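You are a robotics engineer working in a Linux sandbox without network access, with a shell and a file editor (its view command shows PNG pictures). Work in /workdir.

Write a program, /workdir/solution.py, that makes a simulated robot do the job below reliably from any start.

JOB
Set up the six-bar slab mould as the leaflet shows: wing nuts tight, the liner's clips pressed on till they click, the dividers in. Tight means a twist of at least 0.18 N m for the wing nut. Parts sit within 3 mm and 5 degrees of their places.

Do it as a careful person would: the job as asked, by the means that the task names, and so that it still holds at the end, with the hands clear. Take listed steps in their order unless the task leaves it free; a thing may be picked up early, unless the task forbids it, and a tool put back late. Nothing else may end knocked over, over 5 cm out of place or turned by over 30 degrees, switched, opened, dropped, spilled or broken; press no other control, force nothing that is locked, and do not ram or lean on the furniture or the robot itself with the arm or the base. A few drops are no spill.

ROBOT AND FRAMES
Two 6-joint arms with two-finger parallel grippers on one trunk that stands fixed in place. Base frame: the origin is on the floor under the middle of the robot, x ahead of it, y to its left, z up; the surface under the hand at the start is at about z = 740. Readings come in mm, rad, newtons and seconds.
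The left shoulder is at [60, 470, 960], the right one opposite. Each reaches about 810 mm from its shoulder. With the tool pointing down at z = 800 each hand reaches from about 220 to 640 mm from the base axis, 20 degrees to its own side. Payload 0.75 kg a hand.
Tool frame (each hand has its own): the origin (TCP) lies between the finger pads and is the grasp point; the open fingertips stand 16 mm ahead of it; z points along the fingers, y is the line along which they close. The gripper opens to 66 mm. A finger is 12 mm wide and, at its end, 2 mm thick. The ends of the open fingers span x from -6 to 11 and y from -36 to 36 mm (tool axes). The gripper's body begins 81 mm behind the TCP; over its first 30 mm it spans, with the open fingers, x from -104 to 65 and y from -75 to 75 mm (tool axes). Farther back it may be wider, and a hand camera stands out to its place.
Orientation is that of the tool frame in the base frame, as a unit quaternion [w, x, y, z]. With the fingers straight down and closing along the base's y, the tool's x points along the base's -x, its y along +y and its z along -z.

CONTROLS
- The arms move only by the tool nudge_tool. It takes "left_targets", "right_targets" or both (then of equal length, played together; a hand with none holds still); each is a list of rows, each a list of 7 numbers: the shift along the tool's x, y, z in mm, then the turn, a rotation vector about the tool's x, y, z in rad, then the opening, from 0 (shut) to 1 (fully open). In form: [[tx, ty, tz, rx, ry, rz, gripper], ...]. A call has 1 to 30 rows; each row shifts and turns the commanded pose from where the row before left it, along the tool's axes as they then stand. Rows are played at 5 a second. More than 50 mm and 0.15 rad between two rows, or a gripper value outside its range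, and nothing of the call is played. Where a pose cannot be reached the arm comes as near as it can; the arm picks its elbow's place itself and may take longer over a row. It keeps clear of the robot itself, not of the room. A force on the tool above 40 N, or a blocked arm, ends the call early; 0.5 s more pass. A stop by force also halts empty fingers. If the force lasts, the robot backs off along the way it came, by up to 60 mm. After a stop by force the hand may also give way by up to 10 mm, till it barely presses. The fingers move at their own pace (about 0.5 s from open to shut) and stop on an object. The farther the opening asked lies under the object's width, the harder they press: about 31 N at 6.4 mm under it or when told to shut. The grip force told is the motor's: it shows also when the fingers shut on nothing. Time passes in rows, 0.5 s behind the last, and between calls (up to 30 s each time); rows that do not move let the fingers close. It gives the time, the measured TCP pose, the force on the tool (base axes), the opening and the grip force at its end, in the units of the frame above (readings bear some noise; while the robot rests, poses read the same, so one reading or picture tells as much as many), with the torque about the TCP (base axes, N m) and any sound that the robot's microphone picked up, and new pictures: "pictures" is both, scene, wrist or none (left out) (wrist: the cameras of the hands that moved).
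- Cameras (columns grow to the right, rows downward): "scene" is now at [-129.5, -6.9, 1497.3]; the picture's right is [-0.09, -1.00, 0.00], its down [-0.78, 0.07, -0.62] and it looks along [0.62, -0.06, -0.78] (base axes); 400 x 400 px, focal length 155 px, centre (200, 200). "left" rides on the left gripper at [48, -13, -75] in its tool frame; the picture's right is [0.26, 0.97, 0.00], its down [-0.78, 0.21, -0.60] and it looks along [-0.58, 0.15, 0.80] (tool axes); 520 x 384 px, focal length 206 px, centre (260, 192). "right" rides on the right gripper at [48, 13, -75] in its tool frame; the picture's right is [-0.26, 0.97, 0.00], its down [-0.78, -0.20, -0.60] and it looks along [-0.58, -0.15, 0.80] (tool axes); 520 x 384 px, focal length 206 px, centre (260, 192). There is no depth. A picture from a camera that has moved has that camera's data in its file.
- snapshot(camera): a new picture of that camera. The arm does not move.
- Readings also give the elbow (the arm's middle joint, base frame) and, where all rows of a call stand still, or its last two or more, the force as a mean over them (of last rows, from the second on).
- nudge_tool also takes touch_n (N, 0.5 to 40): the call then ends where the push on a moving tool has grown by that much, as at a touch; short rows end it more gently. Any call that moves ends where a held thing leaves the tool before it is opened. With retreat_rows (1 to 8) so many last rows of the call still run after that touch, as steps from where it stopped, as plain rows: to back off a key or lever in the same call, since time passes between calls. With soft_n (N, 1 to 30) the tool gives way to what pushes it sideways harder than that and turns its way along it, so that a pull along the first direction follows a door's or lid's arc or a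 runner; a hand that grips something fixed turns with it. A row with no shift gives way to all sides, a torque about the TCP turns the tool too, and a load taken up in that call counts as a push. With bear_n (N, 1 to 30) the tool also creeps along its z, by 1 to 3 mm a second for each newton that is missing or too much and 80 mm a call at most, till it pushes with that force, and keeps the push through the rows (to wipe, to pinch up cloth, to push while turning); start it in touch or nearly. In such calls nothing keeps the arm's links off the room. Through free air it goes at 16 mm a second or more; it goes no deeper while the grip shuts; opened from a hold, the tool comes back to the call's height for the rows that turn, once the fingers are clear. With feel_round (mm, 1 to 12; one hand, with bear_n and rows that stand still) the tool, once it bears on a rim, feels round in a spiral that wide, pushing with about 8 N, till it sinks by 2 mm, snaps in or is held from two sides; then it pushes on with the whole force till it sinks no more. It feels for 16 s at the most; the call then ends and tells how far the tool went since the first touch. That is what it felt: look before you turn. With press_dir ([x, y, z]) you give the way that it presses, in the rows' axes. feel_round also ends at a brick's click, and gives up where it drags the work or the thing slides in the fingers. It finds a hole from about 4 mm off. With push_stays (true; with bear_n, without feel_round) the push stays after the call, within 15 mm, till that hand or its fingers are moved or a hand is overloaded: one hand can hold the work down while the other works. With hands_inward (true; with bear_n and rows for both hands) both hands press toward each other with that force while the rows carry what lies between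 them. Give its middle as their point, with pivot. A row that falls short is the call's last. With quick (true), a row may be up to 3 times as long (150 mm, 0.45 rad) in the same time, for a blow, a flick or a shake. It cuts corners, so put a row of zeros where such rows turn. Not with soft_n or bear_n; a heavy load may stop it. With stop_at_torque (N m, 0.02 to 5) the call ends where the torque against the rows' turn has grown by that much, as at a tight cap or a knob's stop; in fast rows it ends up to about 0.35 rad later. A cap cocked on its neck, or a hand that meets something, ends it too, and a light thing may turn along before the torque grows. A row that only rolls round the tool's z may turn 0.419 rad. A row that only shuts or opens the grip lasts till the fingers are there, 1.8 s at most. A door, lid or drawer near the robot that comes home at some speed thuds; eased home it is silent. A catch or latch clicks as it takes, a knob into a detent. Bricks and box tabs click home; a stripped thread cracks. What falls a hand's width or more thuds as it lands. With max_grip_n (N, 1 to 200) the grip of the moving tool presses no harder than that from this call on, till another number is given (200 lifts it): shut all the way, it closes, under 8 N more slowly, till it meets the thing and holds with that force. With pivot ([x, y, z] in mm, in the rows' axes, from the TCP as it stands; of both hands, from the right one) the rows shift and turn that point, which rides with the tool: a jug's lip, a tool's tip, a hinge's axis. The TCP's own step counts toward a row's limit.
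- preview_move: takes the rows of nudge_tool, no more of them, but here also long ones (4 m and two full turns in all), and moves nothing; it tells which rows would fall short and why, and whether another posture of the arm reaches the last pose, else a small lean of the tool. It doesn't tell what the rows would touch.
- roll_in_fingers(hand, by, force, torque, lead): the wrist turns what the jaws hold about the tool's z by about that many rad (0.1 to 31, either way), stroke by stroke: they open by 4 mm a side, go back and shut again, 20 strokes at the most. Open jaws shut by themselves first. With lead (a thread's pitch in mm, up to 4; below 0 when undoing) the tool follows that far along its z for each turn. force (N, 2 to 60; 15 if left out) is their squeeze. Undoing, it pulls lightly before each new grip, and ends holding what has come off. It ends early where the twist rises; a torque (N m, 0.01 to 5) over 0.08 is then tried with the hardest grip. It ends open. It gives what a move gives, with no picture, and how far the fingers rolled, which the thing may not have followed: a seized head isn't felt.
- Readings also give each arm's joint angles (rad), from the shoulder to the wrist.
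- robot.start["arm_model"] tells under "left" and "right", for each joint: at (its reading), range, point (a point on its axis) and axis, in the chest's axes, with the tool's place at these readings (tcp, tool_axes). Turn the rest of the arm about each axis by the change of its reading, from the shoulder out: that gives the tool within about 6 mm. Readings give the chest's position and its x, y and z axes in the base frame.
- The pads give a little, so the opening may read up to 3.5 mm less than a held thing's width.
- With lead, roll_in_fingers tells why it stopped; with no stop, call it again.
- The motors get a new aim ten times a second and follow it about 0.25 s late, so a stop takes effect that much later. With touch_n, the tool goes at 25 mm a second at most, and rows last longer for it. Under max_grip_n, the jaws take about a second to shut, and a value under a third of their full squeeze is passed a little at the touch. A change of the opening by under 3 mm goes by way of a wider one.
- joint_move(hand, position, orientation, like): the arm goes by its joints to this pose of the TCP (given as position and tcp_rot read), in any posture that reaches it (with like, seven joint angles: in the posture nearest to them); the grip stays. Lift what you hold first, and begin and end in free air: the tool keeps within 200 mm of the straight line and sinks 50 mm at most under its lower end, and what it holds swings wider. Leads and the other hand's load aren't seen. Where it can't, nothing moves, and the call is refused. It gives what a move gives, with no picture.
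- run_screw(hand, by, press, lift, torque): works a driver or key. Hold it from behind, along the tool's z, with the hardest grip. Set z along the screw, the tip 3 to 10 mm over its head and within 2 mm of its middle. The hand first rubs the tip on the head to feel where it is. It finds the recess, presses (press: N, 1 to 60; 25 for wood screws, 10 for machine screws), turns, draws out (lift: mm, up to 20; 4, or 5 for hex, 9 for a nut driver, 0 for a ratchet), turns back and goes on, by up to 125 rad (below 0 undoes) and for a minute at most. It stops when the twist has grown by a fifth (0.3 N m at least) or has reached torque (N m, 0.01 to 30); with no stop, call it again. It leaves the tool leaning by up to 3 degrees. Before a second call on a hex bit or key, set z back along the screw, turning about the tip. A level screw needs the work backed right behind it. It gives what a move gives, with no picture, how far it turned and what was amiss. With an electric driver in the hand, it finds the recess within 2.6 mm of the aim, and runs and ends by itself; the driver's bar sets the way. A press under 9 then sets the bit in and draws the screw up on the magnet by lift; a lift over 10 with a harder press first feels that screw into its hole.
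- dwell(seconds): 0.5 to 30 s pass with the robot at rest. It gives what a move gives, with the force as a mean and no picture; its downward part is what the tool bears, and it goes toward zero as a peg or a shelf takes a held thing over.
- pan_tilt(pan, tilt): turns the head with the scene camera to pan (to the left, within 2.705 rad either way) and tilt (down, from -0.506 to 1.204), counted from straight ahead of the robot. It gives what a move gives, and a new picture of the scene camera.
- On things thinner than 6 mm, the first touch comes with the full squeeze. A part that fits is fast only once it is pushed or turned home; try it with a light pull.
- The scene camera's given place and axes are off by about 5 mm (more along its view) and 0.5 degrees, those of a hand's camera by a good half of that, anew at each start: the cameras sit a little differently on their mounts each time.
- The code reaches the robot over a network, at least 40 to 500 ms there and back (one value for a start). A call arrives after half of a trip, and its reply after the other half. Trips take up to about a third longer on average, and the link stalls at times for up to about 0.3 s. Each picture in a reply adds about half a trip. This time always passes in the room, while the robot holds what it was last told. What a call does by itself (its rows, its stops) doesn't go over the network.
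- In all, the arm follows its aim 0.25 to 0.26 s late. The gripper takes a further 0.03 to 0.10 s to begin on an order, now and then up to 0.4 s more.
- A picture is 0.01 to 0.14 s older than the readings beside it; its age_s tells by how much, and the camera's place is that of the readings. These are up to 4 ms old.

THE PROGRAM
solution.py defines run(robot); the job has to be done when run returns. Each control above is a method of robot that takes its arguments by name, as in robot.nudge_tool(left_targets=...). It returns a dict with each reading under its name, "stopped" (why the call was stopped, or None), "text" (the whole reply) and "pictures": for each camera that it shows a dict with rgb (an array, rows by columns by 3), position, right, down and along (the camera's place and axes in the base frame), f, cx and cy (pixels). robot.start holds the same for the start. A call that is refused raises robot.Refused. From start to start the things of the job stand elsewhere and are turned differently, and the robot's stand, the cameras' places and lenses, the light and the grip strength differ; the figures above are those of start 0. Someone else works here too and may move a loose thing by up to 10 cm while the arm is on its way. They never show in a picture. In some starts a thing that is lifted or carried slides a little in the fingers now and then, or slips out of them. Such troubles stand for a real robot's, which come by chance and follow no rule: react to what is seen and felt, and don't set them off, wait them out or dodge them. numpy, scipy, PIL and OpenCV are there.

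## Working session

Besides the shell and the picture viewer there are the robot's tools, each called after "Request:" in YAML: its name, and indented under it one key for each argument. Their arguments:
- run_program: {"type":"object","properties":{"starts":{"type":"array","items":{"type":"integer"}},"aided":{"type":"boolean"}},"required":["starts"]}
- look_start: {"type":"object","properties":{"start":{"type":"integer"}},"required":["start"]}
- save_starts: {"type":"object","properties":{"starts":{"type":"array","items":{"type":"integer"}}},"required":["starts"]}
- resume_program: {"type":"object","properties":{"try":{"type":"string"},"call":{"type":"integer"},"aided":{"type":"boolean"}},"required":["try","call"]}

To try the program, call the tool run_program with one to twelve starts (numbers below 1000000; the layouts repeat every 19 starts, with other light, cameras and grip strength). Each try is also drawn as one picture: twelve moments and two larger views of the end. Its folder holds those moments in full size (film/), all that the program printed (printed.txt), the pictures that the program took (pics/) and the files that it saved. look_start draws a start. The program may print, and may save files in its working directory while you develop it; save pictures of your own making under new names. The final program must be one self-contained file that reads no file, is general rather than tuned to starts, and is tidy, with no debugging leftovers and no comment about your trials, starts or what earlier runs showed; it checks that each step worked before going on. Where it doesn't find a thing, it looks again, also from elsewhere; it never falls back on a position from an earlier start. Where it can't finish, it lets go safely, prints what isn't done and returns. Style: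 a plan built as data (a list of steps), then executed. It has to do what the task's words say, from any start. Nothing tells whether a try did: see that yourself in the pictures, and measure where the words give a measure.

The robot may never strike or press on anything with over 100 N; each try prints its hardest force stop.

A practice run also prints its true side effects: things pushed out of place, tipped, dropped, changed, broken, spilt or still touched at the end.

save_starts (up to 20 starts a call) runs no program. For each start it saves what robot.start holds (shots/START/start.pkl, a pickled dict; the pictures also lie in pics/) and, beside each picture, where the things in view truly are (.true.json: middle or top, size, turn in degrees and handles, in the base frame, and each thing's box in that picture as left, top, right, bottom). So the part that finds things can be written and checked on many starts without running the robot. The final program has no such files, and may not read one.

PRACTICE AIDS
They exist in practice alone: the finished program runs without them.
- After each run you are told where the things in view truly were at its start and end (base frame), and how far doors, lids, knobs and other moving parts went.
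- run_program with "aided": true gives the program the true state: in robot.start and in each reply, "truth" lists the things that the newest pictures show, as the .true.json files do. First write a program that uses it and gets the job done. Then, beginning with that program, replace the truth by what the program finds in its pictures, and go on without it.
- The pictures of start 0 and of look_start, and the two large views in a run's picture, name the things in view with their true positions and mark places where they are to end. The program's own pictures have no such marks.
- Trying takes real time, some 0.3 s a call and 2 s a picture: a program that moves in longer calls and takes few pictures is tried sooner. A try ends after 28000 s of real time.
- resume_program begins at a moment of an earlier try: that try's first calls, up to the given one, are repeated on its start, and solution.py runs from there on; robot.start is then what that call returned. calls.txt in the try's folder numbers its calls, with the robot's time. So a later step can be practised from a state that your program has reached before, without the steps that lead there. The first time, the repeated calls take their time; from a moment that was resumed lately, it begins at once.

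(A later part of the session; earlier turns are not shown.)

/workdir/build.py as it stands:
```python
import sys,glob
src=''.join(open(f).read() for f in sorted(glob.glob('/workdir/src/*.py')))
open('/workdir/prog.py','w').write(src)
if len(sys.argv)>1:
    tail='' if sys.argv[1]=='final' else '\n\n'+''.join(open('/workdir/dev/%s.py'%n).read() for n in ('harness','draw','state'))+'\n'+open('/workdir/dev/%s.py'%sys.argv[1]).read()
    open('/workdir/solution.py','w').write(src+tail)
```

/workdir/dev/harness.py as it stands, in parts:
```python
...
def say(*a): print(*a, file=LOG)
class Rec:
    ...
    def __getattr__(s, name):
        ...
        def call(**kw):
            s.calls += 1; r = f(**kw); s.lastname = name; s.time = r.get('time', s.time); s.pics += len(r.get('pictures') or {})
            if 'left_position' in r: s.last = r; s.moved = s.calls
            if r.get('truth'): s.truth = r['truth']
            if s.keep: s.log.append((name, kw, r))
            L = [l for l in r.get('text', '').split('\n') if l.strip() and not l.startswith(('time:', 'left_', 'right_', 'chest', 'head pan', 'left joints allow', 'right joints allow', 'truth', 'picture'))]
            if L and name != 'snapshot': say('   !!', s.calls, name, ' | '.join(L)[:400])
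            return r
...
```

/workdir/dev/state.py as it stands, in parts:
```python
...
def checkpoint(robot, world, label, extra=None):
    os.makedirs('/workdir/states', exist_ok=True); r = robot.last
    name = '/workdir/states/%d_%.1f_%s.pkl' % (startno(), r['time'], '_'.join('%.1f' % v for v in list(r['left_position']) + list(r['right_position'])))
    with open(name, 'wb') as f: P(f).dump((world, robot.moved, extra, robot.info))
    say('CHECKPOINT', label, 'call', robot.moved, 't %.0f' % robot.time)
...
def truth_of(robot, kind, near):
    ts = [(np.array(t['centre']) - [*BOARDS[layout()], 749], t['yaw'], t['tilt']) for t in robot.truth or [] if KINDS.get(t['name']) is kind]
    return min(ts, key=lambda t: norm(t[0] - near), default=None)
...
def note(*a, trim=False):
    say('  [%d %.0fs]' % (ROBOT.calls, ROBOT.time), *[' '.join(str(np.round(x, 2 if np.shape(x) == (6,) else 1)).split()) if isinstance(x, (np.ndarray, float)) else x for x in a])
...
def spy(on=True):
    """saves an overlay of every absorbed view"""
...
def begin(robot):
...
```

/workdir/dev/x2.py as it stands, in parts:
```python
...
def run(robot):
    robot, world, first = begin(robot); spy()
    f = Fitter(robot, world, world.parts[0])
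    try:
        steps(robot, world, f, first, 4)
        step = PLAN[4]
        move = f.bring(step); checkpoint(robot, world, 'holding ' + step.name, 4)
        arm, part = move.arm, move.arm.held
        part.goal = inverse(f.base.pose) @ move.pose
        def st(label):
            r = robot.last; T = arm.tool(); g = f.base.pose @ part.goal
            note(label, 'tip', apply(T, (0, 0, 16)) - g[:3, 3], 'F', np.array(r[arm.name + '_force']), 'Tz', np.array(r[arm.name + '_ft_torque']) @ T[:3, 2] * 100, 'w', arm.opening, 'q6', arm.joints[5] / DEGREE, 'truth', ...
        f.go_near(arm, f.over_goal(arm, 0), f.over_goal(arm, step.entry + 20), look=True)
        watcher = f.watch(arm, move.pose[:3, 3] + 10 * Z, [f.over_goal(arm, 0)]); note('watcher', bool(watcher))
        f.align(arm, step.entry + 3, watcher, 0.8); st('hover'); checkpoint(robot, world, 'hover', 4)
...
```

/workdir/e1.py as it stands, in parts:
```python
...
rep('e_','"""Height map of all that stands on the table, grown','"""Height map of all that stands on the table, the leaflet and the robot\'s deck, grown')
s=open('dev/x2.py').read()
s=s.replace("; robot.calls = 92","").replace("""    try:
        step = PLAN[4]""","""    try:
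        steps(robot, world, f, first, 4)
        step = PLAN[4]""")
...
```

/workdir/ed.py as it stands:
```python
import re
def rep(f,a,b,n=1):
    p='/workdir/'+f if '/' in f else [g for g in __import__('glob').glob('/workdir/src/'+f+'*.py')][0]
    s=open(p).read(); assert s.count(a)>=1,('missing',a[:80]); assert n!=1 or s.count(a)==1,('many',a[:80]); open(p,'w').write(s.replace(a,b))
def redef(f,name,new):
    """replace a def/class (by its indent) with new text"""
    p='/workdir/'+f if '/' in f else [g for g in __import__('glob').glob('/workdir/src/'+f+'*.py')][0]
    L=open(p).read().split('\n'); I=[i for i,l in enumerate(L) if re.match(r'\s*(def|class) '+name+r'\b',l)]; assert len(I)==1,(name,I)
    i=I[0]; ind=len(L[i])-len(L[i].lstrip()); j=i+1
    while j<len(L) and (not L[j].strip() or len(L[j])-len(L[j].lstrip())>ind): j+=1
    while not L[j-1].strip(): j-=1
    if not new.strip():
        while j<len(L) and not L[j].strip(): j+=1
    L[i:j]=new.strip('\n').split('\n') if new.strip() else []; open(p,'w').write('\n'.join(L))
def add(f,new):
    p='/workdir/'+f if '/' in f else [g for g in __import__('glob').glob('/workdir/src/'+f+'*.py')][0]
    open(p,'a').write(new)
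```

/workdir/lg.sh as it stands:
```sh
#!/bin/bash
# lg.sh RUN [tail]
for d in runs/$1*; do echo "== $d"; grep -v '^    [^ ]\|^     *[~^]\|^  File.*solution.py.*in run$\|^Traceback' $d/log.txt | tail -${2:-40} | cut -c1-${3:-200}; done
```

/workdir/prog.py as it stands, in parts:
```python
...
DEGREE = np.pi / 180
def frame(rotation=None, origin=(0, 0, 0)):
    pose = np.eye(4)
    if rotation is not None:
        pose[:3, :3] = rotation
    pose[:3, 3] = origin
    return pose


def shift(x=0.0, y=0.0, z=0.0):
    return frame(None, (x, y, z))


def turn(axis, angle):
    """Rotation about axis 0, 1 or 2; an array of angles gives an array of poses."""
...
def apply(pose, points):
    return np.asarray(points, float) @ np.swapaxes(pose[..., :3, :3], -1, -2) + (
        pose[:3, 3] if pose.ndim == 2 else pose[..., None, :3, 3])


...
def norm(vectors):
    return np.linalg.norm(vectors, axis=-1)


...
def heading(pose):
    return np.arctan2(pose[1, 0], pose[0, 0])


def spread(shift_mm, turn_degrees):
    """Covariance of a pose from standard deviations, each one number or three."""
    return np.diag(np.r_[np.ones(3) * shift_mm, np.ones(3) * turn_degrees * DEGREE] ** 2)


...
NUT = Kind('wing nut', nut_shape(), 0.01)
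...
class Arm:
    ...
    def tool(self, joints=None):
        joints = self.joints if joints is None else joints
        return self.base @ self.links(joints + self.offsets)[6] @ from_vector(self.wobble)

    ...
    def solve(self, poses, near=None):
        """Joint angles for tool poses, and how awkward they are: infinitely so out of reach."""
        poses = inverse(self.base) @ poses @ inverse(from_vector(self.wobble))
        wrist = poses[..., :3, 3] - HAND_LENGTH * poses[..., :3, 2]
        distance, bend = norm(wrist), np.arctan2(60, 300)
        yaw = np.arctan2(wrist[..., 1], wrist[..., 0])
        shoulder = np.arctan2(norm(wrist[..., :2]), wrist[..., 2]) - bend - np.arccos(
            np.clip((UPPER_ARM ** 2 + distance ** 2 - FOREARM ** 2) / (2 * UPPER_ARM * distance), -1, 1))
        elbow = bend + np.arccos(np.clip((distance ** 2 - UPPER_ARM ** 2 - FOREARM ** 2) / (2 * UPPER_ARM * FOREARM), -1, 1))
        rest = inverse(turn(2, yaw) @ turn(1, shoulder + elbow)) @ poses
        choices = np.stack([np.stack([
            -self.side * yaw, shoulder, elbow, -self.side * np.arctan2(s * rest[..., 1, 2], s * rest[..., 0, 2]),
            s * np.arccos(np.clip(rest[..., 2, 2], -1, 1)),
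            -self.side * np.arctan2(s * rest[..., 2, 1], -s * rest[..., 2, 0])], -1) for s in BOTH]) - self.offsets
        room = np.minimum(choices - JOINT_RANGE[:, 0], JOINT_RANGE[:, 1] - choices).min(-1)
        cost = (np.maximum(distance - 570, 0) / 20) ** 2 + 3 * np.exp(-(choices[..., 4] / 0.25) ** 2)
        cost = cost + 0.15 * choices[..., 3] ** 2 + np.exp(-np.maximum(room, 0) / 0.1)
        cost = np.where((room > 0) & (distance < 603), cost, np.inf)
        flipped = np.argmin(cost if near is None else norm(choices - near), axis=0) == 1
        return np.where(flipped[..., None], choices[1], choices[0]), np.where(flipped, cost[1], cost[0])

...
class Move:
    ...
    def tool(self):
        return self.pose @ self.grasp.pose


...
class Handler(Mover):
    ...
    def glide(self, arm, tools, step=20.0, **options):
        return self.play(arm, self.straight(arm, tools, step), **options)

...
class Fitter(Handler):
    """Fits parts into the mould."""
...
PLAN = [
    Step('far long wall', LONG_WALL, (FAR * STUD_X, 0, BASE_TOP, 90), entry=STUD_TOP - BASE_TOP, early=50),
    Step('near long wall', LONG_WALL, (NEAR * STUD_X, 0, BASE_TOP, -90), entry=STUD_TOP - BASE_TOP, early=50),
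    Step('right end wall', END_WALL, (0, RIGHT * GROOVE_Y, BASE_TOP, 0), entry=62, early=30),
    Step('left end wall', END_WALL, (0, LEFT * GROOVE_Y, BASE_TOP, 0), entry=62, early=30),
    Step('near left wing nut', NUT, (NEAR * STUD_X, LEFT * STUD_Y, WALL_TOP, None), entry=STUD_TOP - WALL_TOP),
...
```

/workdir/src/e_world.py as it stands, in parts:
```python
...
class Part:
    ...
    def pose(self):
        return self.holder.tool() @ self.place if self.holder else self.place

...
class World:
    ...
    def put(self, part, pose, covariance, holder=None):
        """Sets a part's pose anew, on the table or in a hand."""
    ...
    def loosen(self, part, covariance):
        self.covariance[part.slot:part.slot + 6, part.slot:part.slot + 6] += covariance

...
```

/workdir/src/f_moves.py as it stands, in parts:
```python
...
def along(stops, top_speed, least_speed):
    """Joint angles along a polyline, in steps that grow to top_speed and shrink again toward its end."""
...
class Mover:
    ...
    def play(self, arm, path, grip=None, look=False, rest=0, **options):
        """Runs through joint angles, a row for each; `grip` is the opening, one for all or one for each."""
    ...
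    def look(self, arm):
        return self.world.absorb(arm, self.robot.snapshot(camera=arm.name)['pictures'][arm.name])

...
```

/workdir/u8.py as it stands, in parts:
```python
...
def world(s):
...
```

```bash
cd /workdir; python3 - <<'E'
from ed import *
rep('dev/harness.py',"s.calls += 1; r = f(**kw);","r = f(**kw); s.calls += 1;")
rep('dev/x2.py',"        step = PLAN[4]\n","        for p in world.parts:\n            if p.goal is not None: world.put(p, f.base.pose @ p.goal, spread((0.6, 0.6, 0.1), (0.1, 0.1, 0.3)))\n        step = PLAN[4]\n")
E
python3 build.py x2; sed -n 105,115p runs/024_start15/calls.txt | cut -c1-150
```

```text
105 217.6 s nudge_tool
106 217.8 s snapshot
107 220.5 s nudge_tool
108 221.6 s nudge_tool
109 222.7 s nudge_tool
110 224.0 s nudge_tool
111 224.2 s snapshot
```

Request:
resume_program:
  try: "024_start15"
  call: 110
  aided: true

```text
start 15: the program ran to its end; ended at 281 s after 41 calls; force stops 0; side effects: none; picture: runs/025_start15/film.png
truly, at the start (base frame, mm): long wall middle [432.0, 265.0, 780.0], turned 0.0 degrees; end wall middle [502.0, 380.0, 780.0], turned 0.0 degrees; long wall middle [432.0, 320.0, 780.0], turned 0.0 degrees; end wall middle [502.0, 440.0, 780.0], turned 0.0 degrees; small liner middle [525.0, -317.0, 780.0], turned 147.0 degrees; long divider middle [397.0, -230.0, 780.0], turned -90.0 degrees; short divider middle [352.0, -230.0, 780.0], turned -90.0 degrees; short divider middle [307.0, -230.0, 780.0], turned -90.0 degrees; wing nut middle [575.0, 519.0, 749.0], turned 54.0 degrees; wing nut middle [449.0, 567.0, 749.0], turned -176.0 degrees; wing nut middle [326.0, 185.0, 758.0], turned 115.0 degrees; liner clip middle [380.0, 460.0, 763.0], turned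 -104.0 degrees; liner clip middle [554.0, -136.0, 763.0], turned 142.0 degrees; liner clip middle [317.0, 35.0, 763.0], turned 90.0 degrees; liner clip middle [496.0, -150.0, 763.0], turned -21.0 degrees; slab mould board middle [432.0, 70.0, 755.0], turned -90.0 degrees
truly, at the end (base frame, mm): long wall middle [398.0, 70.0, 794.0], turned -90.0 degrees; end wall middle [479.0, 170.0, 824.0], turned 0.0 degrees; long wall middle [547.0, 69.0, 794.0], turned 90.0 degrees; end wall middle [472.0, -32.0, 794.0], turned 179.0 degrees; small liner middle [525.0, -317.0, 780.0], turned 147.0 degrees; long divider middle [397.0, -230.0, 780.0], turned -90.0 degrees; short divider middle [352.0, -230.0, 780.0], turned -90.0 degrees; short divider middle [307.0, -230.0, 780.0], turned -90.0 degrees; wing nut middle [267.0, 173.0, 749.0], turned 143.0 degrees; wing nut middle [399.0, 199.0, 840.0], turned 72.0 degrees; liner clip middle [380.0, 460.0, 763.0], turned -104.0 degrees; liner clip middle [554.0, -136.0, 763.0], turned 142.0 degrees; liner clip middle [317.0, 35.0, 763.0], turned 90.0 degrees; liner clip middle [496.0, -150.0, 763.0], turned -21.0 degrees; slab mould board middle [432.0, 70.0, 755.0], turned -90.0 degrees; mould base middle [473.0, 70.0, 791.0], turned -90.0 degrees
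failed
```

```bash
cd /workdir; ./lg.sh 025 50 250
```

```text
== runs/025_start15
restored /workdir/states/15_224.0_480.4_168.7_862.8_516.6_-138.7_886.8.pkl [ 224.2  480.4  169.1  863.2  516.7 -138.7  886.7]
  [112 230s] take miss [ -0.1 1.3 -24.1] [-0.6 -0.3 -0.1]
  [113 232s] in [ 0.3 -0.8 -0.5] [0.3 0.1 0.1]
  [114 233s] width 11.8
CHECKPOINT holding near left wing nut call 115 t 235
  [116 237s] watcher False
  [117 239s] align [0.8 0.5 0.6] [0.8 0.6 0.6]
  [118 240s] align [ 1.1 1.2 -0.4] [1.1 1.2 0.5]
  [119 242s] align [ 0.5 0.7 -0.3] [0.6 0.7 0.4]
  [119 242s] hover tip [ 1.1 0.7 11.3] F [ 3.4 -3. -1.2] Tz 2.0 w 11.8 q6 11.8 truth (array([-33., 128.,  95.]), 150.0, 1) est [-33.5 128.6 95.6] 149.9
CHECKPOINT hover call 119 t 242
  [121 244s] press tip [ 1.4 -0.2 7.8] F [ 0.1 0.4 11.3] Tz -7.0 w 11.5 q6 11.8 truth (array([-33., 128.,  92.]), 161.0, 0) est [-33.2 127.8 92.1] 149.8
  [123 246s] pull tip [ 0.7 0.3 13.5] F [-0.2 0.9 -3.5] Tz 1.9 w 11.5 q6 11.8 truth (array([-34., 129.,  97.]), 161.0, 0) est [-33.9 128.2 97.8] 149.7
  [125 249s] press tip [ 1.2 -0.2 7.9] F [-1.9 1.2 9.8] Tz -3.9 w 11.5 q6 11.8 truth (array([-34., 128.,  92.]), 161.0, 0) est [-33.4 127.8 92.3] 149.7
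  [127 251s] turn tip [ 0.9 -0.8 7.5] F [-3.7 2.2 9. ] Tz -8.0 w 11.2 q6 -13.3 truth (array([-33., 128.,  91.]), 144.0, 0) est [-33.6 127.3 91.9] 124.8
  [129 254s] pull tip [ 0.8 -0.8 8.8] F [ 2. -3.7 -8.7] Tz -4.0 w 11.2 q6 -13.4 truth (array([-34., 128.,  93.]), 144.0, 0) est [-33.7 127.4 93.1] 124.7
  [131 256s] press tip [ 0.9 -0.6 7.6] F [-2.3 0.1 12. ] Tz -3.9 w 11.2 q6 -13.4 truth (array([-34., 128.,  91.]), 144.0, 0) est [-33.7 127.6 91.9] 124.7
  [133 258s] turn tip [ 0.3 -1. 7.5] F [-2.2 -0.6 11.1] Tz -11.0 w 11.2 q6 -38.2 truth (array([-34., 128.,  91.]), 120.0, 0) est [-34.1 127.4 91.7] 100.1
  [135 261s] pull tip [ 0.2 -1.1 9.1] F [ 0.8 -2.5 -10.4] Tz -2.0 w 11.2 q6 -38.3 truth (array([-34., 128.,  93.]), 120.0, 0) est [-34.2 127.2 93.3] 100.0
  [137 263s] press tip [ 0.4 -0.8 7.7] F [-1.8 -0.1 12.3] Tz -5.0 w 11.2 q6 -38.5 truth (array([-34., 129.,  91.]), 120.0, 0) est [-34. 127.6 92. ] 99.8
  [139 266s] turn tip [-0.2 -0.8 7.5] F [-1.2 -0.1 11.4] Tz -8.1 w 11.2 q6 -63.5 truth (array([-34., 129.,  91.]), 95.0, 0) est [-34.4 127.7 91.7] 74.9
  [141 268s] pull tip [-0.4 -1.1 8.4] F [-0.5 -2.3 -8.7] Tz 0.1 w 11.0 q6 -63.6 truth (array([-34., 128.,  92.]), 96.0, 0) est [-34.6 127.4 92.6] 74.9
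  [143 270s] press tip [ 0. -0.8 7.4] F [-1.7 0.4 8.4] Tz 4.0 w 11.0 q6 -63.6 truth (array([-33., 129.,  91.]), 96.0, 0) est [-34.2 127.8 91.7] 74.9
  [147 275s] released tip [ 1.1 -0.2 52. ] F [-0.6 -0.7 -2.6] Tz -4.0 w 21.1 q6 -63.8 truth (array([-33., 129.,  91.]), 96.0, 0) est [-34.1 128.8 91.7] 71.5
CHECKPOINT started call 146 t 275
  [150 278s] beside tip [-11.1 4.8 12.5] F [0.2 0.4 4.3] Tz 4.0 w 0.0 q6 -63.3 truth (array([-33., 129.,  91.]), 96.0, 0) est [-34.1 128.8 91.6] 71.5
  File "solution.py", line 892, in look
AttributeError: 'NoneType' object has no attribute 'name'
```

```bash
cd /workdir; cat > dev/x3.py <<'E'
VERBOSE = 0
def run(robot):
    robot, world, first = begin(robot); spy()
    f = Fitter(robot, world, world.parts[0])
    try:
        arm = world.arms[0]; part = [p for p in world.parts if p.kind is NUT and p.goal is not None][0]
        def st(label):
            r = robot.last; T = arm.tool(); g = f.base.pose @ part.goal
            note(label, 'tip', apply(T, (0, 0, 16)) - g[:3, 3], 'F', np.array(r[arm.name + '_force']), 'Tz', np.array(r[arm.name + '_ft_torque']) @ T[:3, 2] * 100, 'truth', truth_of(robot, NUT, part.middle), 'est', part.middle, heading(part.pose) / DEGREE)
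        R = arm.tool()[:3, :3]; c = part.pose[:3, 3]; a0 = heading(part.pose) + np.pi / 2
        def at(a, z): return frame(R, np.r_[c[:2] + 13 * np.array([np.cos(a), np.sin(a)]), z]) @ shift(z=-16)
        z = c[2] + 6
        f.glide(arm, [at(a0, z + 25)], grip=0, rest=2); f.glide(arm, [at(a0, z)], step=8, look=True); st('beside')
        for k in range(9):
            world.loosen(part, spread((0, 0, 1), (0, 0, 30)))
            f.glide(arm, [at(a0 - i * np.pi / 5, z - k - i / 10) for i in range(1, 11)], look=True); st('stirred')
    except Exception: say(traceback.format_exc()); print('failed')
E
python3 build.py x3
```

```text
(no output)
```

Request:
resume_program:
  try: "025_start15"
  call: 146
  aided: true

```text
start 15: the program ran to its end; ended at 308 s after 11 calls; force stops 0; side effects: sm nut3 is still touched; picture: runs/026_start15/film.png
truly, at the start (base frame, mm): long wall middle [432.0, 265.0, 780.0], turned 0.0 degrees; end wall middle [502.0, 380.0, 780.0], turned 0.0 degrees; long wall middle [432.0, 320.0, 780.0], turned 0.0 degrees; end wall middle [502.0, 440.0, 780.0], turned 0.0 degrees; small liner middle [525.0, -317.0, 780.0], turned 147.0 degrees; long divider middle [397.0, -230.0, 780.0], turned -90.0 degrees; short divider middle [352.0, -230.0, 780.0], turned -90.0 degrees; short divider middle [307.0, -230.0, 780.0], turned -90.0 degrees; wing nut middle [575.0, 519.0, 749.0], turned 54.0 degrees; wing nut middle [449.0, 567.0, 749.0], turned -176.0 degrees; wing nut middle [326.0, 185.0, 758.0], turned 115.0 degrees; liner clip middle [380.0, 460.0, 763.0], turned -104.0 degrees; liner clip middle [554.0, -136.0, 763.0], turned 142.0 degrees; liner clip middle [317.0, 35.0, 763.0], turned 90.0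 degrees; liner clip middle [496.0, -150.0, 763.0], turned -21.0 degrees; slab mould board middle [432.0, 70.0, 755.0], turned -90.0 degrees
truly, at the end (base frame, mm): long wall middle [394.0, 71.0, 794.0], turned -90.0 degrees; end wall middle [472.0, 172.0, 824.0], turned 1.0 degrees; long wall middle [542.0, 72.0, 795.0], turned 91.0 degrees; end wall middle [469.0, -30.0, 795.0], turned -180.0 degrees; small liner middle [524.0, -315.0, 780.0], turned 148.0 degrees; long divider middle [396.0, -229.0, 780.0], turned -90.0 degrees; short divider middle [351.0, -229.0, 780.0], turned -90.0 degrees; short divider middle [306.0, -230.0, 780.0], turned -90.0 degrees; wing nut middle [265.0, 173.0, 749.0], turned 137.0 degrees; wing nut middle [392.0, 200.0, 840.0], turned -81.0 degrees; liner clip middle [375.0, 461.0, 763.0], turned -104.0 degrees; liner clip middle [552.0, -134.0, 763.0], turned 142.0 degrees; liner clip middle [314.0, 35.0, 763.0], turned 90.0 degrees; liner clip middle [494.0, -148.0, 763.0], turned -21.0 degrees; mould base middle [467.0, 72.0, 791.0], turned -89.0 degrees; slab mould board middle [428.0, 71.0, 755.0], turned -90.0 degrees
```

```bash
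cd /workdir; ./lg.sh 026 50 250
```

```text
== runs/026_start15
restored /workdir/states/15_274.6_401.0_196.5_891.7_516.5_-138.4_886.9.pkl [ 274.6  401.   196.5  891.9  516.5 -138.4  886.9]
  [148 278s] beside tip [-11.5 5.1 12. ] F [ 1. -1.3 1. ] Tz 2.0 truth (array([-33., 129.,  91.]), 96.0, 0) est [-34.1 128.8 91.7] 71.5
  [149 281s] stirred tip [-8. 8.6 11.7] F [ 5.3 -4.1 -1.3] Tz -5.0 truth (array([-34., 128.,  91.]), 21.0, 0) est [-34.1 128.8 91.7] 71.5
  [150 284s] stirred tip [-2.5 1.3 16. ] F [10.9 -9.6 -1.7] Tz -3.0 truth (array([-35., 128.,  91.]), -60.0, 0) est [-34.1 128.8 91.6] 71.5
  [151 288s] stirred tip [-2.4 -0.7 16.2] F [ 11.4 -10.9 -1.2] Tz -4.9 truth (array([-35., 128.,  91.]), -63.0, 0) est [-34.3 128.9 92.6] 119.9
  [152 291s] stirred tip [-2.2 -0.4 16.2] F [10.4 -9.7 0. ] Tz -1.9 truth (array([-35., 128.,  91.]), -64.0, 0) est [-34.4 129. 92.7] 118.9
  [153 294s] stirred tip [-0.8 2.5 15.6] F [ 9.5 -7. 0.7] Tz -2.9 truth (array([-37., 129.,  91.]), -77.0, 0) est [-34.3 129. 92.1] 113.7
  [154 298s] stirred tip [-1.9 0.3 15.9] F [ 9.3 -7.2 1.8] Tz 3.1 truth (array([-38., 129.,  91.]), -79.0, 0) est [-34.3 129. 91.2] 113.1
  [155 301s] stirred tip [ 2.9 6.4 13.4] F [11.4 -3.7 0.9] Tz -11.4 truth (array([-38., 129.,  91.]), -91.0, 0) est [-34.3 129. 91.4] 113.1
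      play 156 left 10 e [ -8.  -4. -20.  -8. -30.   1.] w 0.0 [ 0.69  0.39  1.75 -0.07  0.96 -1.1 ] [ 0.71  0.4   1.76 -0.06  0.97 -1.1 ]
  [156 304s] stirred tip [ 2.4 -1.1 11.9] F [ 17.5 -12.6 -4.2] Tz -2.9 truth (array([-40., 130.,  91.]), -81.0, 0) est [-34.3 129. 91.2] 121.2
      play 157 left 10 e [ -9.  -5. -21.  -7. -31.   2.] w 0.0 [ 0.7   0.4   1.74 -0.07  0.94 -1.1 ] [ 0.71  0.4   1.77 -0.06  0.97 -1.1 ]
  [157 307s] stirred tip [ 3. -1.2 11.7] F [ 18.1 -13.2 -3.9] Tz -6.5 truth (array([-40., 130.,  91.]), -81.0, 0) est [-34.4 129.1 91.9] 118.7
```

```bash
cd /workdir; cat > dev/x3.py <<'E'
VERBOSE = 0
def run(robot):
    robot, world, first = begin(robot); spy()
    f = Fitter(robot, world, world.parts[0])
    try:
        arm = world.arms[0]; part = [p for p in world.parts if p.kind is NUT and p.goal is not None][0]
        def st(label, a):
            r = robot.last; T = arm.tool(); g = f.base.pose @ part.goal; p = apply(T, (0, 0, 16)) - g[:3, 3]; t = truth_of(robot, NUT, part.middle)
            note('a %d: tip %d r %.1f z %.1f' % (a / DEGREE % 360, np.degrees(np.arctan2(p[1], p[0])) % 360, norm(p[:2]), p[2]), 'F', np.array(r[arm.name + '_force']).round(), 'nut', t[0], t[1] % 360)
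        R = arm.tool()[:3, :3]; c = part.pose[:3, 3]; a0 = heading(part.pose) + np.pi / 2
        say(R, c)
        def at(a, z, r=15): return frame(R, np.r_[c[:2] + r * np.array([np.cos(a), np.sin(a)]), z]) @ shift(z=-16)
        z = c[2] + 3
        f.glide(arm, [at(a0, z + 25)], grip=0, rest=2); f.glide(arm, [at(a0, z)], step=8, look=True); st('beside', a0)
        for k in range(1, 19):
            a = a0 - k * 30 * DEGREE
            f.glide(arm, [at(a + 15 * DEGREE, z), at(a, z)], look=True); st('stirred', a)
    except Exception: say(traceback.format_exc()); print('failed')
E
python3 build.py x3
```

```text
(no output)
```

Request:
resume_program:
  try: "025_start15"
  call: 146
  aided: true

```text
start 15: the program ran to its end; ended at 309 s after 20 calls; force stops 0; side effects: sm nut3 is still touched; picture: runs/027_start15/film.png
truly, at the start (base frame, mm): long wall middle [432.0, 265.0, 780.0], turned 0.0 degrees; end wall middle [502.0, 380.0, 780.0], turned 0.0 degrees; long wall middle [432.0, 320.0, 780.0], turned 0.0 degrees; end wall middle [502.0, 440.0, 780.0], turned 0.0 degrees; small liner middle [525.0, -317.0, 780.0], turned 147.0 degrees; long divider middle [397.0, -230.0, 780.0], turned -90.0 degrees; short divider middle [352.0, -230.0, 780.0], turned -90.0 degrees; short divider middle [307.0, -230.0, 780.0], turned -90.0 degrees; wing nut middle [575.0, 519.0, 749.0], turned 54.0 degrees; wing nut middle [449.0, 567.0, 749.0], turned -176.0 degrees; wing nut middle [326.0, 185.0, 758.0], turned 115.0 degrees; liner clip middle [380.0, 460.0, 763.0], turned -104.0 degrees; liner clip middle [554.0, -136.0, 763.0], turned 142.0 degrees; liner clip middle [317.0, 35.0, 763.0], turned 90.0 degrees; liner clip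 middle [496.0, -150.0, 763.0], turned -21.0 degrees; slab mould board middle [432.0, 70.0, 755.0], turned -90.0 degrees
truly, at the end (base frame, mm): long wall middle [398.0, 68.0, 794.0], turned -90.0 degrees; end wall middle [478.0, 169.0, 824.0], turned 0.0 degrees; long wall middle [548.0, 68.0, 794.0], turned 90.0 degrees; end wall middle [473.0, -33.0, 794.0], turned 180.0 degrees; small liner middle [525.0, -318.0, 780.0], turned 147.0 degrees; long divider middle [397.0, -230.0, 780.0], turned -90.0 degrees; short divider middle [352.0, -230.0, 780.0], turned -90.0 degrees; short divider middle [307.0, -230.0, 780.0], turned -90.0 degrees; wing nut middle [267.0, 173.0, 749.0], turned 143.0 degrees; wing nut middle [399.0, 197.0, 840.0], turned -19.0 degrees; liner clip middle [381.0, 460.0, 763.0], turned -104.0 degrees; liner clip middle [554.0, -137.0, 763.0], turned 142.0 degrees; liner clip middle [318.0, 35.0, 763.0], turned 90.0 degrees; liner clip middle [496.0, -150.0, 763.0], turned -21.0 degrees; mould base middle [473.0, 69.0, 791.0], turned -90.0 degrees; slab mould board middle [433.0, 70.0, 755.0], turned -90.0 degrees
```

```bash
cd /workdir; ./lg.sh 027 50 250
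```

```text
== runs/027_start15
restored /workdir/states/15_274.6_401.0_196.5_891.7_516.5_-138.4_886.9.pkl [ 274.6  401.   196.5  891.9  516.5 -138.4  886.9]
[[ 0.28  0.96  0.01]
 [ 0.96 -0.28 -0.  ]
 [-0.    0.01 -1.  ]] [-33.85 128.7   82.66]
  [148 278s] a 161: tip 155 r 14.6 z 8.7 F [-0. -0. 1.] nut [-33. 129. 91.] 96.0
  [149 280s] a 131: tip 137 r 14.7 z 8.5 F [-3. 1. -0.] nut [-33. 129. 91.] 89.0
  [150 281s] a 101: tip 111 r 13.8 z 10.1 F [-7. 4. 3.] nut [-33. 129. 91.] 75.0
  [151 283s] a 71: tip 91 r 11.4 z 9.7 F [-9. 3. 4.] nut [-33. 129. 91.] 47.0
      play 152 left 2 e [15. -5. 10. -1. 26. -3.] w 0.0 [ 0.68  0.42  1.72 -0.06  1.01 -1.15] [ 0.67  0.44  1.68 -0.06  1.01 -1.15]
  [152 284s] a 41: tip 86 r 10.8 z 9.5 F [-14. 10. 8.] nut [-33. 129. 91.] 39.0
      play 153 left 2 e [  8. -13.  23.  -5.  35.  -3.] w 0.0 [ 0.68  0.43  1.7  -0.06  1.04 -1.15] [ 0.67  0.46  1.65 -0.06  1.03 -1.14]
  [153 286s] a 11: tip 82 r 10.6 z 9.6 F [-24. 17. 15.] nut [-33. 129. 91.] 35.0
      play 154 left 2 e [ -6. -14.  26.  -7.  48. -10.] w 0.0 [ 0.68  0.44  1.67 -0.06  1.06 -1.15] [ 0.69  0.47  1.63 -0.06  1.03 -1.13]
  [154 288s] a 341: tip 76 r 10.5 z 9.6 F [-25. 22. 18.] nut [-33. 128. 91.] 30.0
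      play 155 left 2 e [-21. -15.  28. -10.  48. -13.] w 0.0 [ 0.68  0.46  1.65 -0.07  1.08 -1.14] [ 0.7   0.47  1.62 -0.06  1.04 -1.11]
  [155 289s] a 311: tip 76 r 10.3 z 9.6 F [-17. 18. 12.] nut [-33. 128. 91.] 29.0
      play 156 left 3 e [-33.  -9.  16. -18.  51. -15.] w 0.0 [ 0.68  0.46  1.65 -0.07  1.08 -1.12] [ 0.72  0.47  1.64 -0.06  1.03 -1.1 ]
  [156 291s] a 281: tip 78 r 10.2 z 9.8 F [-8. 15. 10.] nut [-33. 128. 91.] 27.0
      play 157 left 3 e [-42.  -6.  11. -23.  28.  -1.] w 0.0 [ 0.69  0.46  1.65 -0.08  1.08 -1.11] [ 0.73  0.45  1.67 -0.06  1.02 -1.09]
  [157 293s] a 251: tip 75 r 10.1 z 9.7 F [2. 9. 5.] nut [-33. 128. 91.] 21.0
      play 158 left 3 e [-44.  -2.   4. -24.   1.  -3.] w 0.0 [ 0.69  0.44  1.68 -0.08  1.05 -1.09] [ 0.73  0.43  1.7  -0.06  1.   -1.08]
  [158 295s] a 221: tip 70 r 9.8 z 9.7 F [6. 4. 0.] nut [-33. 127. 91.] 15.0
      play 159 left 3 e [-33.   1.  -7. -15.   1.  -3.] w 0.0 [ 0.69  0.43  1.71 -0.08  1.01 -1.09] [ 0.73  0.41  1.74 -0.06  0.99 -1.09]
  [159 297s] a 191: tip 99 r 9.2 z 11.1 F [ 7. -1. -2.] nut [-33. 127. 91.] 16.0
  [160 298s] a 161: tip 153 r 13.7 z 9.8 F [ 4. -5. -0.] nut [-33. 127. 91.] 18.0
  [161 300s] a 131: tip 124 r 13.7 z 9.5 F [-2. 0. -0.] nut [-33. 127. 91.] 18.0
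  [162 302s] a 101: tip 99 r 16.5 z 9.0 F [-4. 2. 0.] nut [-33. 127. 91.] 18.0
  [163 304s] a 71: tip 70 r 16.2 z 8.7 F [-5. 2. 0.] nut [-33. 127. 91.] 18.0
  [164 305s] a 41: tip 49 r 15.7 z 8.8 F [-6. 6. 1.] nut [-33. 127. 91.] 6.0
  [165 307s] a 11: tip 23 r 17.7 z 8.8 F [-5. 6. 1.] nut [-33. 127. 91.] 354.0
  [166 308s] a 341: tip 11 r 17.0 z 8.8 F [-6. 8. 2.] nut [-33. 127. 91.] 341.0
```

```bash
cd /workdir; cat > dev/x3.py <<'E'
VERBOSE = 0; LEAN = 28 * DEGREE; GAP = 20
def run(robot):
    robot, world, first = begin(robot); spy()
    f = Fitter(robot, world, world.parts[0])
    try:
        arm = world.arms[0]; part = [p for p in world.parts if p.kind is NUT and p.goal is not None][0]
        g = (f.base.pose @ part.goal)[:3, 3]; away = g - arm.base[:3, 3]; az = np.arctan2(away[1], away[0])
        def st(label):
            r = robot.last; T = arm.tool(); p = apply(T, (0, 0, 16)) - g; t = truth_of(robot, NUT, part.middle)
            note(label, 'tip', p, 'x %d' % (heading(T) / DEGREE % 180), 'F', np.array(r[arm.name + '_force']).round(), 'Tz %.2f' % (np.array(r[arm.name + '_ft_torque']) @ T[:3, 2]), 'e6 %d' % ((arm.joints - arm.aim)[5] * 1e3 if arm.aim is not None else 999), 'w', arm.opening, 'nut', t[0], t[1] % 360)
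        def posture(bottom, back):
            tip = max(bottom + 2, 2 + 13.7 * np.sin(LEAN)); pivot = bottom + 11
            T = frame(None, g + pivot * Z) @ turn(2, az) @ turn(1, np.pi - LEAN) @ shift(z=(pivot - tip) / np.cos(LEAN) - 16 - back)
            return arm.solve(T @ turn(2, 1.0), arm.joints)[0]
        def rolled(q, a): return np.r_[q[:5], a]
        w = 96 * DEGREE
        q = posture(7, 25); As = np.arange(60, 170) * DEGREE
        a0 = min(As[::-1][:], key=lambda a: abs(np.sin(heading(arm.tool(rolled(q, a))) - w))); say('a0', a0 / DEGREE, heading(arm.tool(rolled(q, a0))) / DEGREE, q)
        f.play(arm, along([arm.joints, rolled(q, a0)], 60, 20), grip=GAP, look=True); st('over')
        bottom = 6.7
        for k in range(13):
            lo, hi = posture(bottom, 0), posture(bottom, 24)
            down = [rolled((lo + hi) / 2, a0), rolled(lo, a0), None]
            fwd = [rolled(lo, a) for a in np.linspace(a0, a0 - 225 * DEGREE, 10)[1:]]
            back = [rolled(lo, a0 - 200 * DEGREE), rolled(lo, a0 - 180 * DEGREE), rolled((lo + hi) / 2, a0 - 180 * DEGREE), rolled(hi, a0 - 180 * DEGREE)] + [rolled(hi, a) for a in np.linspace(a0 - 180 * DEGREE, a0, 9)[1:]]
            if k in (0, 12):
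                f.play(arm, down, look=True); st('down')
                for i in range(3): f.play(arm, fwd[3 * i:3 * i + 3], look=True); st('fwd')
                f.play(arm, back, look=True); st('back')
            else:
                f.play(arm, down + fwd + back, look=True); st('stroke')
            bottom -= 0.5
            checkpoint(robot, world, 'stroke %d' % k, (a0, bottom)) if k > 9 else 0
    except Exception: say(traceback.format_exc()); print('failed')
E
python3 build.py x3
```

```text
(no output)
```

Request:
resume_program:
  try: "025_start15"
  call: 146
  aided: true

```text
start 15: the program ran to its end; ended at 386 s after 28 calls; force stops 0; side effects: none; picture: runs/028_start15/film.png
truly, at the start (base frame, mm): long wall middle [432.0, 265.0, 780.0], turned 0.0 degrees; end wall middle [502.0, 380.0, 780.0], turned 0.0 degrees; long wall middle [432.0, 320.0, 780.0], turned 0.0 degrees; end wall middle [502.0, 440.0, 780.0], turned 0.0 degrees; small liner middle [525.0, -317.0, 780.0], turned 147.0 degrees; long divider middle [397.0, -230.0, 780.0], turned -90.0 degrees; short divider middle [352.0, -230.0, 780.0], turned -90.0 degrees; short divider middle [307.0, -230.0, 780.0], turned -90.0 degrees; wing nut middle [575.0, 519.0, 749.0], turned 54.0 degrees; wing nut middle [449.0, 567.0, 749.0], turned -176.0 degrees; wing nut middle [326.0, 185.0, 758.0], turned 115.0 degrees; liner clip middle [380.0, 460.0, 763.0], turned -104.0 degrees; liner clip middle [554.0, -136.0, 763.0], turned 142.0 degrees; liner clip middle [317.0, 35.0, 763.0], turned 90.0 degrees; liner clip middle [496.0, -150.0, 763.0], turned -21.0 degrees; slab mould board middle [432.0, 70.0, 755.0], turned -90.0 degrees
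truly, at the end (base frame, mm): long wall middle [398.0, 70.0, 794.0], turned -90.0 degrees; end wall middle [479.0, 170.0, 824.0], turned 0.0 degrees; long wall middle [547.0, 69.0, 794.0], turned 90.0 degrees; end wall middle [472.0, -32.0, 794.0], turned 179.0 degrees; small liner middle [525.0, -317.0, 780.0], turned 147.0 degrees; long divider middle [397.0, -230.0, 780.0], turned -90.0 degrees; short divider middle [352.0, -230.0, 780.0], turned -90.0 degrees; short divider middle [307.0, -230.0, 780.0], turned -90.0 degrees; wing nut middle [267.0, 173.0, 749.0], turned 143.0 degrees; wing nut middle [399.0, 199.0, 836.0], turned -83.0 degrees; liner clip middle [380.0, 460.0, 763.0], turned -104.0 degrees; liner clip middle [554.0, -136.0, 763.0], turned 142.0 degrees; liner clip middle [317.0, 35.0, 763.0], turned 90.0 degrees; liner clip middle [496.0, -150.0, 763.0], turned -21.0 degrees; mould base middle [473.0, 70.0, 791.0], turned -90.0 degrees; slab mould board middle [432.0, 70.0, 755.0], turned -90.0 degrees
```

```bash
cd /workdir; ./lg.sh 028 50 250
```

```text
== runs/028_start15
restored /workdir/states/15_274.6_401.0_196.5_891.7_516.5_-138.4_886.9.pkl [ 274.6  401.   196.5  891.9  516.5 -138.4  886.9]
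a0 142.0 -83.85180608763687 [ 0.7   0.16  2.15 -0.06  0.34 -0.95]
  [147 279s] over tip [-5.7 4.4 29.7] x 95 F [ 2. -4. -3.] Tz 0.02 e6 -6 w 20.2 nut [-33. 129. 91.] 96.0
      play 148 left 3 e [-30. -15. -19. -41.   4.  -8.] w 19.2 [ 0.7   0.16  2.15 -0.06  0.34  2.48] [ 0.7   0.24  2.13  3.07 -0.29  2.48]
  [148 282s] down tip [21. 2.8 22.5] x 93 F [-6. 5. 14.] Tz 0.95 e6 -8 w 19.2 nut [-33. 129. 91.] 104.0
      play 149 left 3 e [  1.  -9. -18. -43.  11.   6.] w 19.5 [ 0.67  0.22  2.11  3.03 -0.28  2.47] [ 0.7   0.24  2.13  3.07 -0.29  1.17]
  [149 284s] fwd tip [12.8 -8.5 19.8] x 25 F [-2. -6. 6.] Tz 0.75 e6 8 w 19.5 nut [-33. 129. 91.] 104.0
      play 150 left 3 e [ 17.  -4.  -9. -41.   1.  -7.] w 20.3 [ 0.71  0.23  2.11  3.02 -0.28  1.18] [ 0.7   0.24  2.13  3.07 -0.29 -0.14]
  [150 286s] fwd tip [ 3.7 -10.5 13.7] x 123 F [-6. -5. 0.] Tz 0.97 e6 -4 w 20.3 nut [-33. 129. 91.] 74.0
      play 151 left 3 e [ 23.   2.  -4. -41.   6.   9.] w 20.0 [ 0.72  0.23  2.12  3.03 -0.29 -0.15] [ 0.7   0.24  2.13  3.07 -0.29 -1.45]
  [151 288s] fwd tip [ 0.8 -11.2 10. ] x 50 F [-6. -7. -3.] Tz 0.63 e6 11 w 20.0 nut [-33. 129. 91.] 74.0
      play 152 left 12 e [  5.  10.  -6. -42.   2.  -1.] w 20.2 [ 0.73  0.24  2.12  3.02 -0.28 -1.44] [ 0.7   0.16  2.15  3.07 -0.34  2.48]
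  [152 292s] back tip [-3. 3.2 28.1] x 92 F [-1. -3. -2.] Tz 0.91 e6 -4 w 20.2 nut [-33. 129. 91.] 74.0
      play 153 left 24 e [ -2.   6.  -6. -54.  -2.   9.] w 20.0 [ 0.71  0.17  2.15  3.03 -0.34  2.48] [ 0.7   0.16  2.15  3.08 -0.34  2.48]
  [153 299s] stroke tip [-1.1 7.1 28.6] x 94 F [-1. -2. -2.] Tz 0.83 e6 5 w 20.0 nut [-33. 129. 91.] 289.0
      play 154 left 24 e [  4.  10.  -5. -54.   5.  16.] w 19.7 [ 0.7   0.17  2.15  3.03 -0.35  2.49] [ 0.7   0.16  2.15  3.08 -0.34  2.48]
  [154 305s] stroke tip [-2.4 4.6 27.8] x 94 F [-1. -4. -2.] Tz 0.83 e6 12 w 19.7 nut [-33. 129. 90.] 97.0
      play 155 left 24 e [  6.   9.  -4. -56.   5.  28.] w 19.7 [ 0.71  0.17  2.15  3.03 -0.34  2.49] [ 0.7   0.16  2.15  3.08 -0.35  2.48]
  [155 311s] stroke tip [-3.6 4.5 27.4] x 94 F [ 1. -4. -2.] Tz 0.65 e6 24 w 19.7 nut [-33. 129. 90.] 270.0
      play 156 left 24 e [  8.   9.  -6. -57.  -1.  21.] w 20.0 [ 0.71  0.17  2.15  3.03 -0.34  2.51] [ 0.7   0.16  2.15  3.08 -0.35  2.48]
  [156 317s] stroke tip [-4.4 4.3 27.7] x 94 F [ 1. -2. -2.] Tz 0.72 e6 17 w 20.0 nut [-33. 129. 89.] 106.0
      play 157 left 24 e [  8.  10.  -4. -57.   6.  21.] w 19.8 [ 0.71  0.17  2.15  3.03 -0.35  2.5 ] [ 0.7   0.16  2.15  3.08 -0.35  2.48]
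  [157 324s] stroke tip [-4.2 4.1 27.4] x 94 F [ 1. -4. -1.] Tz 0.64 e6 17 w 19.8 nut [-33. 129. 89.] 279.0
  [159 332s] stroke tip [-5.5 3.2 26.8] x 95 F [ 3. -3. -2.] Tz 0.10 e6 -13 w 19.8 nut [-33. 129. 88.] 106.0
      play 161 left 24 e [  6.  10.  -6. -50.  -1.  11.] w 19.8 [ 0.7   0.17  2.15 -0.06  0.34  2.47] [ 0.7   0.15  2.16  3.08 -0.34  2.48]
  [161 340s] stroke tip [-6.1 5.1 26.9] x 93 F [-2. -3. -2.] Tz 0.80 e6 7 w 19.8 nut [-33. 129. 88.] 86.0
  [163 349s] stroke tip [-5.5 3.6 26.8] x 95 F [ 4. -2. -2.] Tz 0.02 e6 -8 w 19.8 nut [-33. 129. 88.] 287.0
      play 165 left 24 e [  7.   9.  -6. -52.  -2.  11.] w 19.8 [ 0.7   0.17  2.15 -0.06  0.34  2.47] [ 0.7   0.15  2.16  3.08 -0.34  2.48]
  [165 357s] stroke tip [-6.2 5.4 27.3] x 93 F [ 0. -3. -2.] Tz 0.86 e6 7 w 19.8 nut [-33. 129. 88.] 259.0
  [167 366s] stroke tip [-6.7 3.8 27.1] x 95 F [ 2. -2. -1.] Tz 0.12 e6 -22 w 19.8 nut [-33. 129. 87.] 108.0
CHECKPOINT stroke 10 call 167 t 366
      play 169 left 24 e [  6.   8.  -7. -53.  -1.   9.] w 19.8 [ 0.7   0.16  2.15 -0.05  0.34  2.46] [ 0.7   0.15  2.17  3.08 -0.34  2.48]
  [169 374s] stroke tip [-5.9 5.7 28.2] x 93 F [ 0. -3. -2.] Tz 0.76 e6 5 w 19.8 nut [-33. 129. 87.] 66.0
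CHECKPOINT stroke 11 call 169 t 374
      play 170 left 3 e [ -4. -15.  -3. -56.  -9.  32.] w 20.2 [ 0.71  0.16  2.16  3.03 -0.34  2.49] [ 0.7   0.23  2.14  3.08 -0.29  2.48]
  [170 376s] down tip [ 5.4 1.8 15.4] x 95 F [-14. 9. 16.] Tz 0.58 e6 31 w 20.2 nut [-33. 129. 87.] 46.0
      play 171 left 3 e [  9.  -1.  -3. -56.  -2.  25.] w 19.8 [ 0.7   0.22  2.13  3.03 -0.3   2.51] [ 0.7   0.23  2.14  3.08 -0.29  1.17]
  [171 378s] fwd tip [ 1.5 -2.1 9.4] x 25 F [-3. -2. -0.] Tz 0.61 e6 27 w 19.8 nut [-33. 129. 87.] 39.0
      play 172 left 3 e [  4.   0.  -1. -56.  -4.  14.] w 20.0 [ 0.71  0.23  2.14  3.02 -0.29  1.19] [ 0.7   0.23  2.14  3.08 -0.29 -0.14]
  [172 380s] fwd tip [1.4 0.3 8. ] x 125 F [-5. -2. -2.] Tz 0.85 e6 16 w 20.0 nut [-33. 129. 87.] 350.0
      play 173 left 3 e [  1.   0.  -1. -58.   1.  21.] w 20.2 [ 0.71  0.23  2.14  3.03 -0.29 -0.13] [ 0.7   0.23  2.14  3.08 -0.29 -1.45]
  [173 382s] fwd tip [3.7 1. 8.4] x 52 F [-2. -3. -0.] Tz 0.72 e6 23 w 20.2 nut [-33. 129. 87.] 275.0
      play 174 left 12 e [ -1.   6.  -4. -55.  -1.  18.] w 19.8 [ 0.7   0.23  2.14  3.02 -0.29 -1.43] [ 0.7   0.15  2.16  3.08 -0.34  2.48]
  [174 386s] back tip [-4.1 8.6 28. ] x 93 F [-0. -2. -2.] Tz 0.67 e6 14 w 19.8 nut [-33. 129. 87.] 277.0
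CHECKPOINT stroke 12 call 174 t 386
```

```bash
cd /workdir; python3 - <<'E'
from ed import *
rep('d_',"norm(choices - near), axis=0)","norm((choices - near)[..., :5]), axis=0)")
rep('dev/x3.py',"LEAN = 28 * DEGREE","LEAN = -25 * DEGREE")
rep('dev/x3.py',"13.7 * np.sin(LEAN)","13.7 * abs(np.sin(LEAN))")
rep('dev/x3.py',"turn(2, az) @","turn(2, az + 1.2) @")
rep('dev/x3.py',"for k in range(13):","for k in range(18):")
rep('dev/x3.py',"            if k in (0, 12):","""            if k > 10:
                f.play(arm, down)
                for i in range(9):
                    f.play(arm, fwd[i:i + 1], rest=1)
                    if abs((arm.joints - arm.aim)[5]) > 0.022: f.look(arm); st('fwd %d' % i)
                    if abs((arm.joints - arm.aim)[5]) > 0.06: return
                f.play(arm, back, look=True); st('back')
            elif k == 0:""")
E
python3 build.py x3
```

```text
(no output)
```

Request:
resume_program:
  try: "025_start15"
  call: 146
  aided: true

```text
start 15: the program ran to its end; ended at 370 s after 29 calls; force stops 0; side effects: none; picture: runs/029_start15/film.png
truly, at the start (base frame, mm): long wall middle [432.0, 265.0, 780.0], turned 0.0 degrees; end wall middle [502.0, 380.0, 780.0], turned 0.0 degrees; long wall middle [432.0, 320.0, 780.0], turned 0.0 degrees; end wall middle [502.0, 440.0, 780.0], turned 0.0 degrees; small liner middle [525.0, -317.0, 780.0], turned 147.0 degrees; long divider middle [397.0, -230.0, 780.0], turned -90.0 degrees; short divider middle [352.0, -230.0, 780.0], turned -90.0 degrees; short divider middle [307.0, -230.0, 780.0], turned -90.0 degrees; wing nut middle [575.0, 519.0, 749.0], turned 54.0 degrees; wing nut middle [449.0, 567.0, 749.0], turned -176.0 degrees;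 wing nut middle [326.0, 185.0, 758.0], turned 115.0 degrees; liner clip middle [380.0, 460.0, 763.0], turned -104.0 degrees; liner clip middle [554.0, -136.0, 763.0], turned 142.0 degrees; liner clip middle [317.0, 35.0, 763.0], turned 90.0 degrees; liner clip middle [496.0, -150.0, 763.0], turned -21.0 degrees; slab mould board middle [432.0, 70.0, 755.0], turned -90.0 degrees
truly, at the end (base frame, mm): long wall middle [398.0, 70.0, 794.0], turned -90.0 degrees; end wall middle [478.0, 170.0, 824.0], turned 0.0 degrees; long wall middle [547.0, 69.0, 794.0], turned 90.0 degrees; end wall middle [472.0, -32.0, 794.0], turned 179.0 degrees; small liner middle [525.0, -317.0, 780.0], turned 147.0 degrees; long divider middle [397.0, -230.0, 780.0], turned -90.0 degrees; short divider middle [352.0, -230.0, 780.0], turned -90.0 degrees; short divider middle [307.0, -230.0, 780.0], turned -90.0 degrees; wing nut middle [267.0, 173.0, 749.0], turned 143.0 degrees; wing nut middle [399.0, 199.0, 835.0], turned 103.0 degrees; liner clip middle [380.0, 460.0, 763.0], turned -104.0 degrees; liner clip middle [554.0, -136.0, 763.0], turned 142.0 degrees; liner clip middle [317.0, 35.0, 763.0], turned 90.0 degrees; liner clip middle [496.0, -150.0, 763.0], turned -21.0 degrees; mould base middle [472.0, 70.0, 791.0], turned -90.0 degrees; slab mould board middle [432.0, 70.0, 755.0], turned -90.0 degrees
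failed
```

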